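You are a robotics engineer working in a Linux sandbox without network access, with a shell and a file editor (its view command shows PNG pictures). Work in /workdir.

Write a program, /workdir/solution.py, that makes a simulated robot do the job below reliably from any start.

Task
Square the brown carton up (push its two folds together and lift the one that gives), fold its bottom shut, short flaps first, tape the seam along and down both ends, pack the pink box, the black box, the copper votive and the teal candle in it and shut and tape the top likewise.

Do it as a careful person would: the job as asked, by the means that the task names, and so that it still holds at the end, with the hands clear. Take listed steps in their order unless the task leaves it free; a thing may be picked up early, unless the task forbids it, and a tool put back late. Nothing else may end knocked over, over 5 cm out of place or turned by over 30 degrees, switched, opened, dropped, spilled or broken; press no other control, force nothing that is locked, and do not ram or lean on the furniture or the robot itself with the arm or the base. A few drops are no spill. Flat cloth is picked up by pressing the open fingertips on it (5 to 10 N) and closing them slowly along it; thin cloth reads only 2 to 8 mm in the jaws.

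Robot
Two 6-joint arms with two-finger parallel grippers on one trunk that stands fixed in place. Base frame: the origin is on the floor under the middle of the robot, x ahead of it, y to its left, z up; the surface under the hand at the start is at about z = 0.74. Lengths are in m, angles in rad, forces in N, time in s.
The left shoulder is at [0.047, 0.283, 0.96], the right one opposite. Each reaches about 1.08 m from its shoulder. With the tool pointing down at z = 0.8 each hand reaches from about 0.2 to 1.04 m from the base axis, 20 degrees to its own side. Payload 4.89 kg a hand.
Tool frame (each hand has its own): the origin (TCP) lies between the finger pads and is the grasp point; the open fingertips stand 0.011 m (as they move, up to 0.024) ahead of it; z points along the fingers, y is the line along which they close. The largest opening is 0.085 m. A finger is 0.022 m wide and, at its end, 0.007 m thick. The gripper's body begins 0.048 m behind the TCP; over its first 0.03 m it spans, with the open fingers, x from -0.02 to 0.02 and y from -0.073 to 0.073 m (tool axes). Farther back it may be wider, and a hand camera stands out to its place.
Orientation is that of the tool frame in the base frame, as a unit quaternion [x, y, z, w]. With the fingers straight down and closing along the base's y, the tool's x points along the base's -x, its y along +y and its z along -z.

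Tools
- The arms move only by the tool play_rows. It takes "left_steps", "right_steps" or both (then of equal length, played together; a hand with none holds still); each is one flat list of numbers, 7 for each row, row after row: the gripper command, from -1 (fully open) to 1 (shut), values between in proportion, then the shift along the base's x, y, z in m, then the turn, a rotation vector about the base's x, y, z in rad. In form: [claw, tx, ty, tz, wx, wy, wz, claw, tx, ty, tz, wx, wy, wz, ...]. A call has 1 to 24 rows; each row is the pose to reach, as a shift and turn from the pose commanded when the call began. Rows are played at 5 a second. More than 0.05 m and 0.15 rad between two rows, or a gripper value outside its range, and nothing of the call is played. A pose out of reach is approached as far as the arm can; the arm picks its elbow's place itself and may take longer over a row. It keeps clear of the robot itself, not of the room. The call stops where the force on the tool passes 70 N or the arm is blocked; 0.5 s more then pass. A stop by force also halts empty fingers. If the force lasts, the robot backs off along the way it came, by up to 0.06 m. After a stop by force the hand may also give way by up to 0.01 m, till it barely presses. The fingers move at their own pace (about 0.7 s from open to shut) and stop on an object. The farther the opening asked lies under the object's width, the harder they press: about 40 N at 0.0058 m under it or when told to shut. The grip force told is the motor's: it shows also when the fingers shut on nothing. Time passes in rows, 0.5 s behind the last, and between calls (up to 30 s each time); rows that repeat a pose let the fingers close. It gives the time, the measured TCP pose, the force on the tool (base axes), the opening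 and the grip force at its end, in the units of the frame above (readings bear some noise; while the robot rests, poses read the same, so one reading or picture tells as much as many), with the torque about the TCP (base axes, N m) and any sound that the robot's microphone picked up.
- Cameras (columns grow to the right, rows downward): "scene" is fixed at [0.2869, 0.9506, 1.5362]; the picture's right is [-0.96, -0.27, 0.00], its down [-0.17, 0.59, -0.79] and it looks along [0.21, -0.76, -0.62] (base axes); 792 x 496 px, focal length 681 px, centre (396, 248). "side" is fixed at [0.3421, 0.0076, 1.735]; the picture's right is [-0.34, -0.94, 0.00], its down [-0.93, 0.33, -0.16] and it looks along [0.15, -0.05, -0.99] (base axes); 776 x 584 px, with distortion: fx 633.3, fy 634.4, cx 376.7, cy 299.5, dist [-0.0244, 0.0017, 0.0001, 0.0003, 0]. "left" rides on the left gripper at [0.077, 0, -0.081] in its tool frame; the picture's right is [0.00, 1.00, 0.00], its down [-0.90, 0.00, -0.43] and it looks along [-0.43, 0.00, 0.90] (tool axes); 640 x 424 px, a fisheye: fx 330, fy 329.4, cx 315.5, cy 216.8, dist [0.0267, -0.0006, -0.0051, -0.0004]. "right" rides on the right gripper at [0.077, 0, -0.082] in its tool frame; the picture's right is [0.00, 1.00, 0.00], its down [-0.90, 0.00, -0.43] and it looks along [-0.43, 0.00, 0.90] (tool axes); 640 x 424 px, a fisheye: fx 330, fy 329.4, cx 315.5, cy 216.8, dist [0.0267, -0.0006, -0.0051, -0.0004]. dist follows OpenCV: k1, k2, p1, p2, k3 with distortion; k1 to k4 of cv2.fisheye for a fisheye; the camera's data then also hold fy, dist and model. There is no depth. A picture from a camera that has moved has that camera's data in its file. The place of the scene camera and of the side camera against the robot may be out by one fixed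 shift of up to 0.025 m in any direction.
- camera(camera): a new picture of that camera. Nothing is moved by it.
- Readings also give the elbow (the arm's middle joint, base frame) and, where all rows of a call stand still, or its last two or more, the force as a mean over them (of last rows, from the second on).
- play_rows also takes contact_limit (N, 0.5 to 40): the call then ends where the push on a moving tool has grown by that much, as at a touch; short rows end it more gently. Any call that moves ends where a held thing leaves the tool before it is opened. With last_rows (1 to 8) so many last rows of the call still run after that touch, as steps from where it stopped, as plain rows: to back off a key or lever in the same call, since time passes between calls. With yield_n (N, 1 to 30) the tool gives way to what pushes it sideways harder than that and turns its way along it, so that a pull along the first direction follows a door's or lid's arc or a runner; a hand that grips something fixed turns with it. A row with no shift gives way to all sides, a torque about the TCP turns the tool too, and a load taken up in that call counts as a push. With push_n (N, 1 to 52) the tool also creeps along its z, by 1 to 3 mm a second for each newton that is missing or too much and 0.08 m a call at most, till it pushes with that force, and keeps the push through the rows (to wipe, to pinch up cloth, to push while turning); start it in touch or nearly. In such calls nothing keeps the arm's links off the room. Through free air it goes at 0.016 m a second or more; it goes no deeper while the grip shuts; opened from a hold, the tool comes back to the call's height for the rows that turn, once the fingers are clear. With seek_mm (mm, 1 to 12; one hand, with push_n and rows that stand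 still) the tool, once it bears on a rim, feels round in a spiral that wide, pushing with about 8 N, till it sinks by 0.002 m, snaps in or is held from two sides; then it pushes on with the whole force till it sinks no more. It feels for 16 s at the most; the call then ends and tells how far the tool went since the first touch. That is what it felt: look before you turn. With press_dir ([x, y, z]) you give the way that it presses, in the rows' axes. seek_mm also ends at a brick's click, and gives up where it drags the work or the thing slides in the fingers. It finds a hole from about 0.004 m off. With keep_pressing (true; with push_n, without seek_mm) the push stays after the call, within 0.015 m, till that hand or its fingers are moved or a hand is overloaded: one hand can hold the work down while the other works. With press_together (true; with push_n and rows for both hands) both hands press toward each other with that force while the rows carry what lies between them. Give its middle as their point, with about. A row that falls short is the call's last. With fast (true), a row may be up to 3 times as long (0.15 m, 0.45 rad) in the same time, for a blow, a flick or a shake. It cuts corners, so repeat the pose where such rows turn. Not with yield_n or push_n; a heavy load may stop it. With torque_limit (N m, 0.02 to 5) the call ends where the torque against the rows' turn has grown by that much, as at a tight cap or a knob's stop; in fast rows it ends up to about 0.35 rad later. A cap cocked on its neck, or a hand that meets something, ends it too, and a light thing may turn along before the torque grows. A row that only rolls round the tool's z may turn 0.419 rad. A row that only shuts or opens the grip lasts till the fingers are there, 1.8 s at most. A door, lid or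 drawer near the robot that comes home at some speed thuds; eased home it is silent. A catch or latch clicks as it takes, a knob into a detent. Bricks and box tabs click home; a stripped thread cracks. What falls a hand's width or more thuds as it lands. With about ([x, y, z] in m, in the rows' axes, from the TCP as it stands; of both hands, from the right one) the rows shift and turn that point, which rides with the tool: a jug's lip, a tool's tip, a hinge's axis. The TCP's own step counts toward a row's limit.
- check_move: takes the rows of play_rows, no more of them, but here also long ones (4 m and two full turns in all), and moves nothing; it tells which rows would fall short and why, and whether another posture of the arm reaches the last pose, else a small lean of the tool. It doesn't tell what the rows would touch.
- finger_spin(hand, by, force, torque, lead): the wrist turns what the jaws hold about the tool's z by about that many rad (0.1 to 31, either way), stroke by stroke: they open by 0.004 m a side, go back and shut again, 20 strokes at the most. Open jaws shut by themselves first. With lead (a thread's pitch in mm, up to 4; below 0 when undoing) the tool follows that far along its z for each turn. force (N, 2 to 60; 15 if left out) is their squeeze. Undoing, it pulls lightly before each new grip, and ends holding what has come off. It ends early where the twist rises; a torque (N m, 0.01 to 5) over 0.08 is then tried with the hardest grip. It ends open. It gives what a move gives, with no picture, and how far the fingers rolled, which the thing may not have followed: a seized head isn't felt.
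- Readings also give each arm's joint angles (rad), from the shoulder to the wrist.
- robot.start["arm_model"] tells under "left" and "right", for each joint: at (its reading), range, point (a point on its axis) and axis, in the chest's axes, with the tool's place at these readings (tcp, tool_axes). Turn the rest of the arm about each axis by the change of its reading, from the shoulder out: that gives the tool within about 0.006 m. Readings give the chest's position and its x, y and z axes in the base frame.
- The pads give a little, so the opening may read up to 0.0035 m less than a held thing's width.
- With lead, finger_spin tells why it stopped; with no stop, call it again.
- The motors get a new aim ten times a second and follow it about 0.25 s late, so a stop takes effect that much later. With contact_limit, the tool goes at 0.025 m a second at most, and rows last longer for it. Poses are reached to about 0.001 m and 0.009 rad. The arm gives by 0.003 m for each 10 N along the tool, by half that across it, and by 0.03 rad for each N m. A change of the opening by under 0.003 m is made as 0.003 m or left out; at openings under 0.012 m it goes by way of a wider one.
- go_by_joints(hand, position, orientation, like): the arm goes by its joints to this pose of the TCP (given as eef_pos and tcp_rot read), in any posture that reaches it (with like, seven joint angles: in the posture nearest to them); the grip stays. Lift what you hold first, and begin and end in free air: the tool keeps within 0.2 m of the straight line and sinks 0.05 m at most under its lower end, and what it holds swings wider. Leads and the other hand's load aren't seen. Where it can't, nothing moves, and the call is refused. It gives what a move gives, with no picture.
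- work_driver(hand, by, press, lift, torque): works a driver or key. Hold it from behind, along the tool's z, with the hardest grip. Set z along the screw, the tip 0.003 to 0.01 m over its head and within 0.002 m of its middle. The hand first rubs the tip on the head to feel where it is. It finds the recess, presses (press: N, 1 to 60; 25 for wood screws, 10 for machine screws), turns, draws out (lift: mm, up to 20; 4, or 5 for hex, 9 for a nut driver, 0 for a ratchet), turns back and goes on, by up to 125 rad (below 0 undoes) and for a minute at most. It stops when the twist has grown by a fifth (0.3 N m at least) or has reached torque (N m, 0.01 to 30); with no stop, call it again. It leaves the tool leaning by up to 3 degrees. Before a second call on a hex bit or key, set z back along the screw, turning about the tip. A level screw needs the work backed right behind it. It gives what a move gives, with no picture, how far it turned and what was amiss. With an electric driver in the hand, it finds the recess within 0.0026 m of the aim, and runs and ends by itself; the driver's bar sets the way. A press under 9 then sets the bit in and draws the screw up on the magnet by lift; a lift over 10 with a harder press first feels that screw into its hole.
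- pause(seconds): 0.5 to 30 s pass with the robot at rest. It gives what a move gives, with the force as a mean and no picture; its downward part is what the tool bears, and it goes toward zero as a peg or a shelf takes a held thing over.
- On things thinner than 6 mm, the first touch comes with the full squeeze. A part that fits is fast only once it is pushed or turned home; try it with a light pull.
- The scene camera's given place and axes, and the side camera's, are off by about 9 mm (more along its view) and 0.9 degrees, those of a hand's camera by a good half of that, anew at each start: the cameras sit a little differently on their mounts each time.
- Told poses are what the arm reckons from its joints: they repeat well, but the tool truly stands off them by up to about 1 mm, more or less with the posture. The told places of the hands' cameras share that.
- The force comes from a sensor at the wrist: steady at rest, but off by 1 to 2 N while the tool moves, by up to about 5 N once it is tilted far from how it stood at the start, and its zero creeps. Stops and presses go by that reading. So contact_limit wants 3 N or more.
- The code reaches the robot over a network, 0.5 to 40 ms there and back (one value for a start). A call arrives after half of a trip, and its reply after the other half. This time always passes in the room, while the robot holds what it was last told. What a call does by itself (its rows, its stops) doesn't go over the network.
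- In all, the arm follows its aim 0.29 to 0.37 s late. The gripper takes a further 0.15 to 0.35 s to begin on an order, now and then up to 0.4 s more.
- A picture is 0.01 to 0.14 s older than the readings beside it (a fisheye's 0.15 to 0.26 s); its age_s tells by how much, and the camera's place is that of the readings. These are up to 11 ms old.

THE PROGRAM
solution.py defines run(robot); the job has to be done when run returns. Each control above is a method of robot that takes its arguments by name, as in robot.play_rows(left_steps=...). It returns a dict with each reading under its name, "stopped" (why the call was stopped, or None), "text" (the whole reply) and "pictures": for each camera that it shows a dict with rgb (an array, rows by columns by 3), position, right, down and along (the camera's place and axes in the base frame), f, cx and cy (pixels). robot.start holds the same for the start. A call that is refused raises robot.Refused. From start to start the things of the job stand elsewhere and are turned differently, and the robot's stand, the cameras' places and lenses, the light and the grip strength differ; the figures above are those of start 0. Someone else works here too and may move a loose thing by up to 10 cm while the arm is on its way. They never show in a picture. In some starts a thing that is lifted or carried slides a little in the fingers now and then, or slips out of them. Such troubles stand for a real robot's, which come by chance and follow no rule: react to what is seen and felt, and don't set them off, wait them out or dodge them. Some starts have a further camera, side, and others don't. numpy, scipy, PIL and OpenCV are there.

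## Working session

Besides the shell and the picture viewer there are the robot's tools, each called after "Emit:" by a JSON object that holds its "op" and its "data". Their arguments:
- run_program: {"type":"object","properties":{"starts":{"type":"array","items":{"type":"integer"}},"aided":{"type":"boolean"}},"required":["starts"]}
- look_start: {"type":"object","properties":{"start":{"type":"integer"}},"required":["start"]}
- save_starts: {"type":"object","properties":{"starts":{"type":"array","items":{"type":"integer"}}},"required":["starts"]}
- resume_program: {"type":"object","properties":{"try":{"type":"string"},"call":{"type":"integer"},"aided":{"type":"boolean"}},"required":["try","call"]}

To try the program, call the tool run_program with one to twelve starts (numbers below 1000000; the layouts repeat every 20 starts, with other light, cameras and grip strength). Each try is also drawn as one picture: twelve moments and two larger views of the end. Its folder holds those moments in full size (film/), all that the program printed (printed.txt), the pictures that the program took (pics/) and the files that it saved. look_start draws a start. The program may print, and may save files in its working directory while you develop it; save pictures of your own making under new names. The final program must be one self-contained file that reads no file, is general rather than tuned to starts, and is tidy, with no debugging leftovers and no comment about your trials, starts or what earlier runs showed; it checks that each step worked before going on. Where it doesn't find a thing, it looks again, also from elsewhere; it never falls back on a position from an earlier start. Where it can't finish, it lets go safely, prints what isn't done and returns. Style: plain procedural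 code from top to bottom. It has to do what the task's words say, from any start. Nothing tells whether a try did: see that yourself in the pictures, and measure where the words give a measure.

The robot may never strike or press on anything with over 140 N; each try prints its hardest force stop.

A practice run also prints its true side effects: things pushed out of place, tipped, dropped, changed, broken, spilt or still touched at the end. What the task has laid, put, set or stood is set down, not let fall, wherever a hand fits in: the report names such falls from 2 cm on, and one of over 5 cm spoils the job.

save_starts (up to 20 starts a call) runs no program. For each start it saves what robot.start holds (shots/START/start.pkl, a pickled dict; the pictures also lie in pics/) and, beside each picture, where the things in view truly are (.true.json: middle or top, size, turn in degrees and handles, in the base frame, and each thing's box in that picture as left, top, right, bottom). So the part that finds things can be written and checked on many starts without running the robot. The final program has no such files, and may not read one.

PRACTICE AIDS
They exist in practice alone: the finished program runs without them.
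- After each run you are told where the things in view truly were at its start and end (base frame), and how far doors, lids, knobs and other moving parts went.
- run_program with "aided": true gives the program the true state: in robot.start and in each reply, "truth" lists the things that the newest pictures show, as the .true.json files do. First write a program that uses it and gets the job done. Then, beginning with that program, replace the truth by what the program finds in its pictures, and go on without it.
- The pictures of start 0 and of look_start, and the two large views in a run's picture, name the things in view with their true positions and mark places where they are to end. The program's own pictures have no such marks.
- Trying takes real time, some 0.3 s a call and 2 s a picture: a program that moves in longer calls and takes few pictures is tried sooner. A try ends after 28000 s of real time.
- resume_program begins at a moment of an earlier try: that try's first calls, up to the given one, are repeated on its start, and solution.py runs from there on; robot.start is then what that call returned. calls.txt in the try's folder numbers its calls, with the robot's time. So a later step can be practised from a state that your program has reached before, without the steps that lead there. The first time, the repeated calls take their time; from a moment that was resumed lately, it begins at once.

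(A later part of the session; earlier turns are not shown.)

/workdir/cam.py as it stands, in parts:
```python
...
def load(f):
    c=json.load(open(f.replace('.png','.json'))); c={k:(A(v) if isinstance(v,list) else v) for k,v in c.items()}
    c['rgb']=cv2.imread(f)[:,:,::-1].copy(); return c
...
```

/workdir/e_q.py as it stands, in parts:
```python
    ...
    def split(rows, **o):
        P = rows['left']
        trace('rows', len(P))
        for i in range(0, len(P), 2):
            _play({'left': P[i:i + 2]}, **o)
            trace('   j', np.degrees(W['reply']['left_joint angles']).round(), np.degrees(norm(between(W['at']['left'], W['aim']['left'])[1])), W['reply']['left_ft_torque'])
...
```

View /workdir/v/b.png

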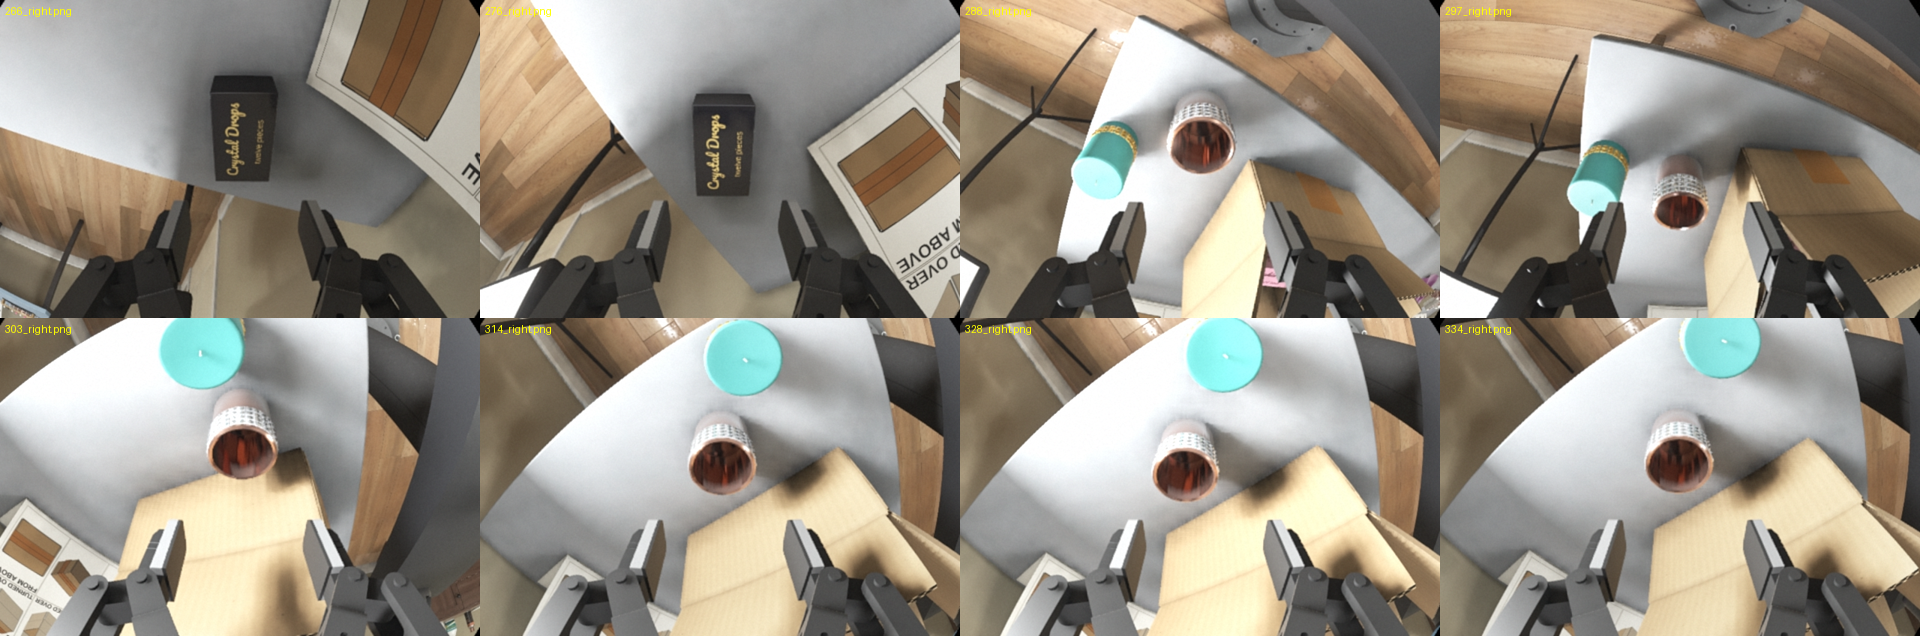

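View /workdir/v/a.png

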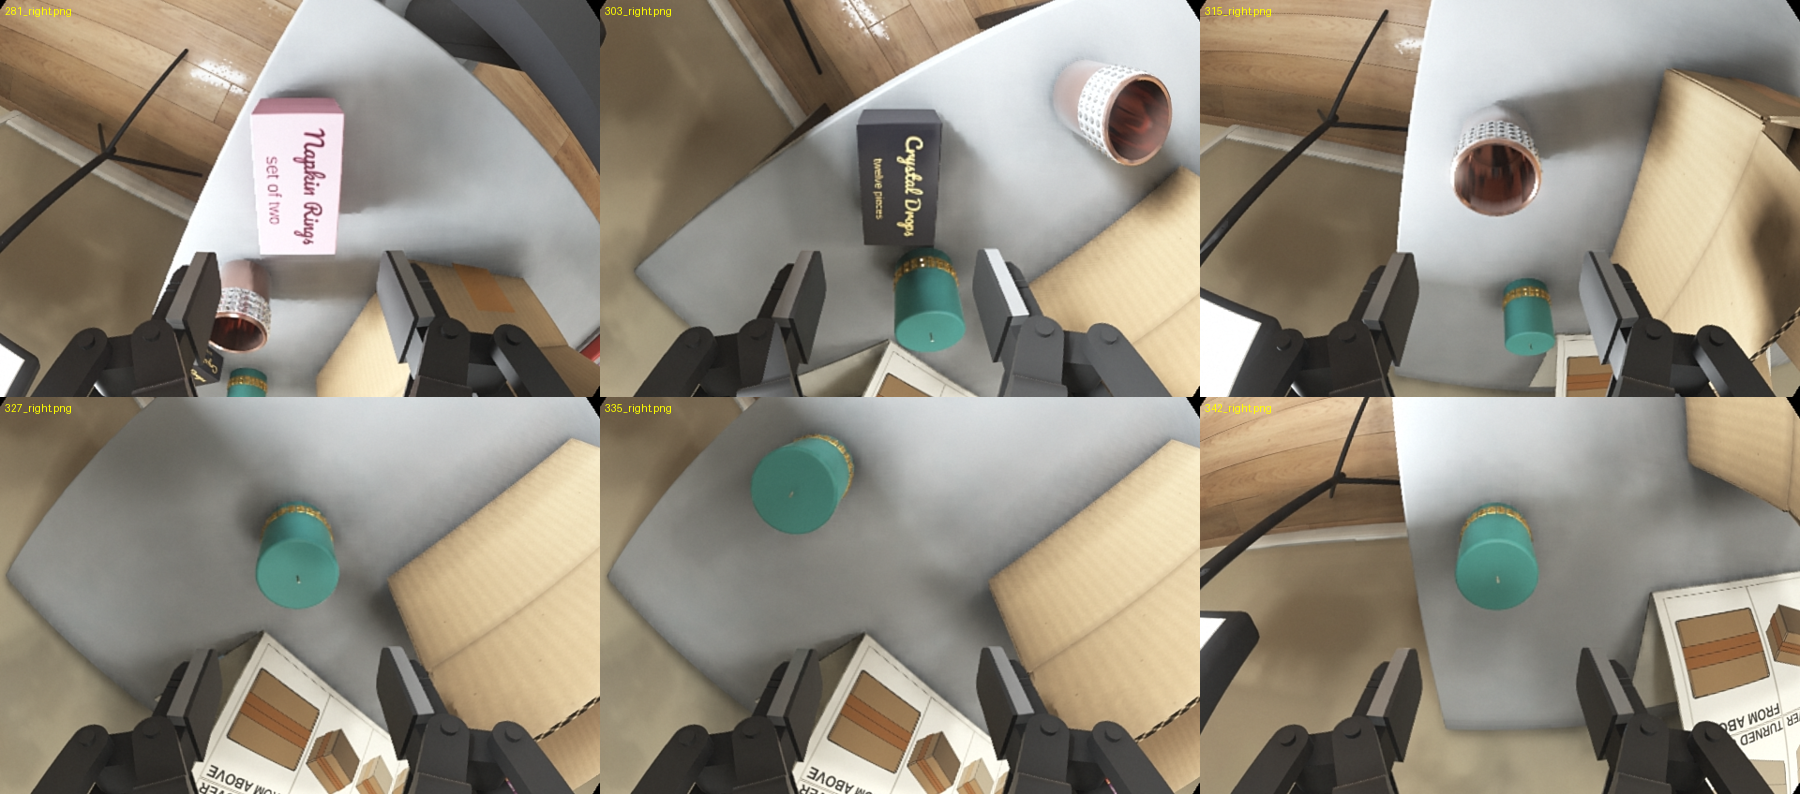

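```bash
cd /workdir && python3 - <<'EOF'
import glob,json,re
import numpy as np
for d in sorted(glob.glob('runs/08[78]_start*')):
    c=[l.split() for l in open(d+'/calls.txt')]; t=[(float(x[1]),int(x[0])) for x in c if x[3]=='camera']
    fs=[f for f in sorted(glob.glob(d+'/pics/*.json')) if '/000_' not in f and 'true' not in f]
    hs=[f.split('_')[-1][0] for f in fs]
    for i,(f,(tt,n)) in enumerate(zip(fs[:-1],t)):
        P=json.load(open(f))['position']; k=t[i+1][1]-n-1
        if hs[i]=='r' and P[2]<1.03 and tt>20 and not (hs[i-1]=='l' and tt-t[i-1][0]<.3) and 4<=k<=8:
            print(d[-3:],f.split('/')[-1][:3],'call',n,np.diff([float(x[1]) for x in c if n<=int(x[0])<=n+k]).round(1))
EOF
echo; awk '$1>=477.3 && $1<=489.6' runs/084_start818/log.txt | grep "   \." | sed 's/l\[.*r\[/r[/' | cut -c1-150; echo; awk '$1>=614.4 && $1<=626.6' runs/084_start823/log.txt | grep "   \." | sed 's/l\[.*r\[/r[/' | cut -c1-190
echo; echo picks: $(cat runs/0[678]*/log.txt | grep -c "set down"); grep -h -B1 "right hand): the held thing left" runs/0[678]*/log.txt | grep "   \." | sed 's/l\[.*r\[/r[/; s/F\[[^]]*\]//' | cut -c1-60 | paste - - | head -40
```

```text
901 018 call 15 [1.4 2.2 1.5 1.2 3.7 3.4]
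904 257 call 220 [1.9 2.8 2.3 2.1 1.6 0.9 1.3]
905 246 call 209 [1.4 2.9 1.9 1.4 1.9 0.8 1.3]
906 274 call 236 [1.9 2.9 1.9 1.5 2.1 1.3 1.3]
908 228 call 193 [1.4 2.1 1.5 1.2 4.7]
909 059 call 45 [1.9 2.9 1.8 1.5 1.8 1.3 1.5]
911 018 call 15 [1.3 2.8 1.9 1.3 2.2 0.8 1.4]
912 018 call 15 [1.4 2.9 1.5 1.2 1.7]
915 018 call 15 [1.4 2.9 2.2 1.7 2.1 0.9 1.5]
915 251 call 214 [1.3 2.9 1.9 2.1 1.6 1.7 1.7 2.9]
915 288 call 249 [2.  2.9 1.9 1.5 1.9 1.3 1.7]
919 327 call 284 [1.9 2.8 1.9 1.5 2.1 1.2 1.3]

 477.3    . r[332, -186, 886] F[-0.1, -0.2, 0.5] o64 
 479.4    . r[332, -185, 852] F[-0.3, -0.2, 0.5] o64 
 482.2    . r[332, -185, 797] F[-0.5, -0.4, 0.8] o64 
 484.0    . r[332, -185, 797] F[-0.1, -0.2, 0.6] o47 
 485.4    . r[332, -185, 797] F[-0.4, -0.1, 0.8] o44 
 487.2    . r[332, -185, 797] F[-0.4, 0.1, 0.6] o64 
 488.4    . r[332, -185, 917] F[-0.1, -0.3, 0.3] o64 
 489.6    . r[332, -185, 887] F[-0.5, -0.5, 0.4] o64 

 614.4    . r[752, -379, 887] F[0.9, -0.6, -0.1] o64 
 616.6    . r[754, -378, 852] F[0.5, -0.9, 0.4] o64 
 619.4    . r[754, -378, 797] F[0.8, -0.4, -0.3] o64 
 621.5    . r[754, -378, 797] F[0.5, 0.0, -0.3] o50g17 
 622.8    . r[754, -377, 887] F[0.7, 0.4, -0.5] o47 stopped in row 5 (right hand): the held thing left the tool; the commanded pose is now the measured one
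 624.5    . r[754, -377, 886] F[0.6, -0.1, -0.1] o64 
 625.3    . r[753, -378, 916] F[0.4, 0.3, -0.9] o64 
 626.6    . r[753, -378, 886] F[0.4, 0.0, 0.0] o64 

picks: 523
  82.0    . r[546, 19, 878]  o52g5 	  83.2    . r[545, -11, 897]  o50 stopped in row 4 (right ha
 114.9    . r[711, -75, 921]  o53g9 	 117.0    . r[732, 0, 898]  o50 stopped in row 9 (right hand
 172.5    . r[522, 102, 878]  o51g5 	 173.6    . r[524, 76, 895]  o50 stopped in row 4 (right han
 606.2    . r[766, -108, 988]  o45g6 	 608.6    . r[649, -51, 1195]  o42 heard: thud | stopped in 
 102.3    . r[466, 32, 877]  o51g5 	 103.4    . r[466, 1, 897]  o49 stopped in row 4 (right hand
 208.2    . r[549, -94, 921]  o52g9 	 211.5    . r[620, -10, 879]  o49 stopped in row 14 (right h
 170.2    . r[491, 128, 878]  o52g4 	 171.5    . r[500, 96, 899]  o50 stopped in row 4 (right han
 568.4    . r[612, 256, 771]  o45g7 	 570.6    . r[612, 256, 891]  o42 heard: thud | stopped in r
  98.8    . r[390, 8, 878]  o52g5 	 100.0    . r[390, -24, 897]  o52 stopped in row 4 (right ha
 113.0    . r[594, 111, 878]  o52g4 	 114.0    . r[588, 85, 895]  o50 stopped in row 4 (right han
 102.7    . r[549, -8, 921]  o53g10 	 104.7    . r[529, 65, 899]  o50 stopped in row 8 (right han
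 184.9    . r[518, -103, 922]  o50g2 stopped in row 3 (left 	 185.6    . r[519, -103, 922]  o50 stopped in row 1 (right h
 167.2    . r[489, 137, 878]  o50g7 	 168.3    . r[498, 111, 896]  o50 stopped in row 4 (right ha
 155.3    . r[531, 126, 878]  o53g4 	 156.5    . r[544, 96, 899]  o50 stopped in row 4 (right han
  96.0    . r[482, -38, 920]  o52g10 	  98.2    . r[471, 37, 899]  o50 stopped in row 8 (right han
 109.6    . r[580, -67, 920]  o54g10 	 111.6    . r[576, 6, 900]  o50 stopped in row 8 (right hand
 117.0    . r[577, 44, 878]  o52g4 	 118.1    . r[576, 17, 898]  o50 stopped in row 4 (right han
 166.9    . r[450, -68, 921]  o54g12 	 169.0    . r[449, 12, 897]  o50 stopped in row 9 (right han
 174.3    . r[449, 42, 878]  o52g4 	 175.5    . r[449, 15, 896]  o50 stopped in row 4 (right han
  73.4    . r[533, -76, 921]  o52g7 	  75.3    . r[505, -9, 900]  o50 stopped in row 8 (right han
 420.3    . r[585, -229, 890]  o44g7 	 421.9    . r[585, -229, 988]  o42 heard: thud | stopped in 
  50.3    . r[425, -128, 803]  o48g20 	  51.8    . r[426, -128, 904]  o42 stopped in row 6 (right h
  92.5    . r[547, -94, 780]  o48g6 	  93.7    . r[546, -94, 856]  o45 stopped in row 4 (right ha
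 138.5    . r[572, 2, 920]  o52g6 	 140.5    . r[583, 71, 902]  o49 stopped in row 8 (right han
 103.4    . r[549, -8, 921]  o52g7 	 105.5    . r[529, 68, 898]  o50 stopped in row 9 (right han
  58.6    . r[400, -97, 920]  o51g7 	  60.7    . r[392, -19, 897]  o49 stopped in row 9 (right ha
 163.5    . r[529, 32, 920]  o52g6 	 165.6    . r[501, 104, 899]  o49 stopped in row 8 (right ha
 148.3    . r[524, 25, 921]  o52g6 	 150.4    . r[502, 90, 902]  o50 stopped in row 8 (right han
 155.8    . r[492, 130, 878]  o51g3 	 157.1    . r[498, 104, 896]  o50 stopped in row 4 (right ha
 104.2    . r[499, -61, 921]  o51g6 	 106.4    . r[557, -3, 896]  o50 stopped in row 9 (right han
 115.7    . r[710, -74, 921]  o52g5 	 117.9    . r[732, 0, 898]  o50 stopped in row 9 (right hand
  53.9    . r[446, -234, 780]  o48g7 	  55.6    . r[446, -234, 899]  o45 stopped in row 7 (right h
 193.2    . r[546, -95, 920]  o52g6 	 195.3    . r[595, -38, 899]  o50 stopped in row 8 (right ha
  88.8    . r[378, -103, 921]  o53g8 	  90.9    . r[372, -28, 899]  o60 stopped in row 8 (right ha
  96.4    . r[371, 8, 878]  o52g4 	  97.7    . r[372, -20, 897]  o49 stopped in row 4 (right ha
 146.4    . r[537, -10, 920]  o52g6 	 148.5    . r[526, 68, 897]  o50 stopped in row 9 (right han
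 153.7    . r[522, 101, 878]  o51g3 	 154.8    . r[524, 74, 898]  o50 stopped in row 4 (right han
  95.8    . r[464, -80, 920]  o52g6 	  97.7    . r[463, -16, 903]  o60 stopped in row 7 (right ha
 104.0    . r[464, 30, 877]  o52g3 	 105.0    . r[463, 4, 897]  o50 stopped in row 4 (right hand
 109.5    . r[574, 3, 920]  o52g6 	 111.5    . r[586, 79, 897]  o49 stopped in row 9 (right han
```

```bash
cd /workdir && cmp solution.py runs/088_start919/solution.py && cmp solution.py runs/087_start900/solution.py && echo same && grep -n "#" solution.py | cut -c1-150 && grep -n "print(" solution.py && grep -niE "start [0-9]|trial|debug|earlier run|todo" solution.py; python3 -m py_compile solution.py && echo compiles
```

```text
same
17:# What the program knows: the last readings, what it has commanded, and where things are.
25:# ---------------------------------------------------------------- poses
113:# ---------------------------------------------------------------- talking to the robot
197:# ---------------------------------------------------------------- the arms and the room they need
400:# ---------------------------------------------------------------- the hand cameras
510:# ---------------------------------------------------------------- finding things by their outlines
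522:# How much a pixel looks like each kind of thing, from its log red/green, log blue/green and log brightness.
685:# ---------------------------------------------------------------- the things
687:# Half the carton's length and width between its walls' middles, the flaps' length, and the height of the
688:# long flaps' hinges when it stands on its open top flaps and when it stands on its shut bottom.
692:# name: (tone, length (0 if round), width, height)
696:# The middle of the gun's roll of tape, in the gun's frame, and its radius.
785:# ---------------------------------------------------------------- the hands' paths, in the carton's own frame
786:# x runs along the seam, y to the left and z up from the table. A path is a list of (left, right) tool poses.
929:# The taped carton's frame as it stands bottom up, lies on its end and stands upright, and where it is squeezed.
973:# ---------------------------------------------------------------- finding the things
975:# For each hand's camera: where it is, the spot of the table that it looks at, and the side of its picture's foot.
981:# name: tone, shape, the faces to search by, step, yaws, inset, and the least score and share of outline that will do
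1073:# state: the carton's own frame in its frame on the table, its upper hinges' height, its upper flaps' bend and how sure that is
1243:# ---------------------------------------------------------------- choosing where to work
1564:# ---------------------------------------------------------------- feeling the way
1611:# ---------------------------------------------------------------- the goods
1711:# ---------------------------------------------------------------- squaring the carton up
1796:# ---------------------------------------------------------------- turning the carton
1870:# ---------------------------------------------------------------- shutting and taping
2167:# ---------------------------------------------------------------- packing
2196:# ---------------------------------------------------------------- the job
2222:            print('While letting go:', why)
2233:            print('Stopped: %s. Not done: %s.' % (why, '; '.join(what for what, _ in STEPS[i:])))
2235:    print('The carton is set up, packed and taped.')
676:        def misses(trial):
677:            corners = np.concatenate(faces_at(trial))
679:                                  + [(trial - start) / scale])
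compiles
```

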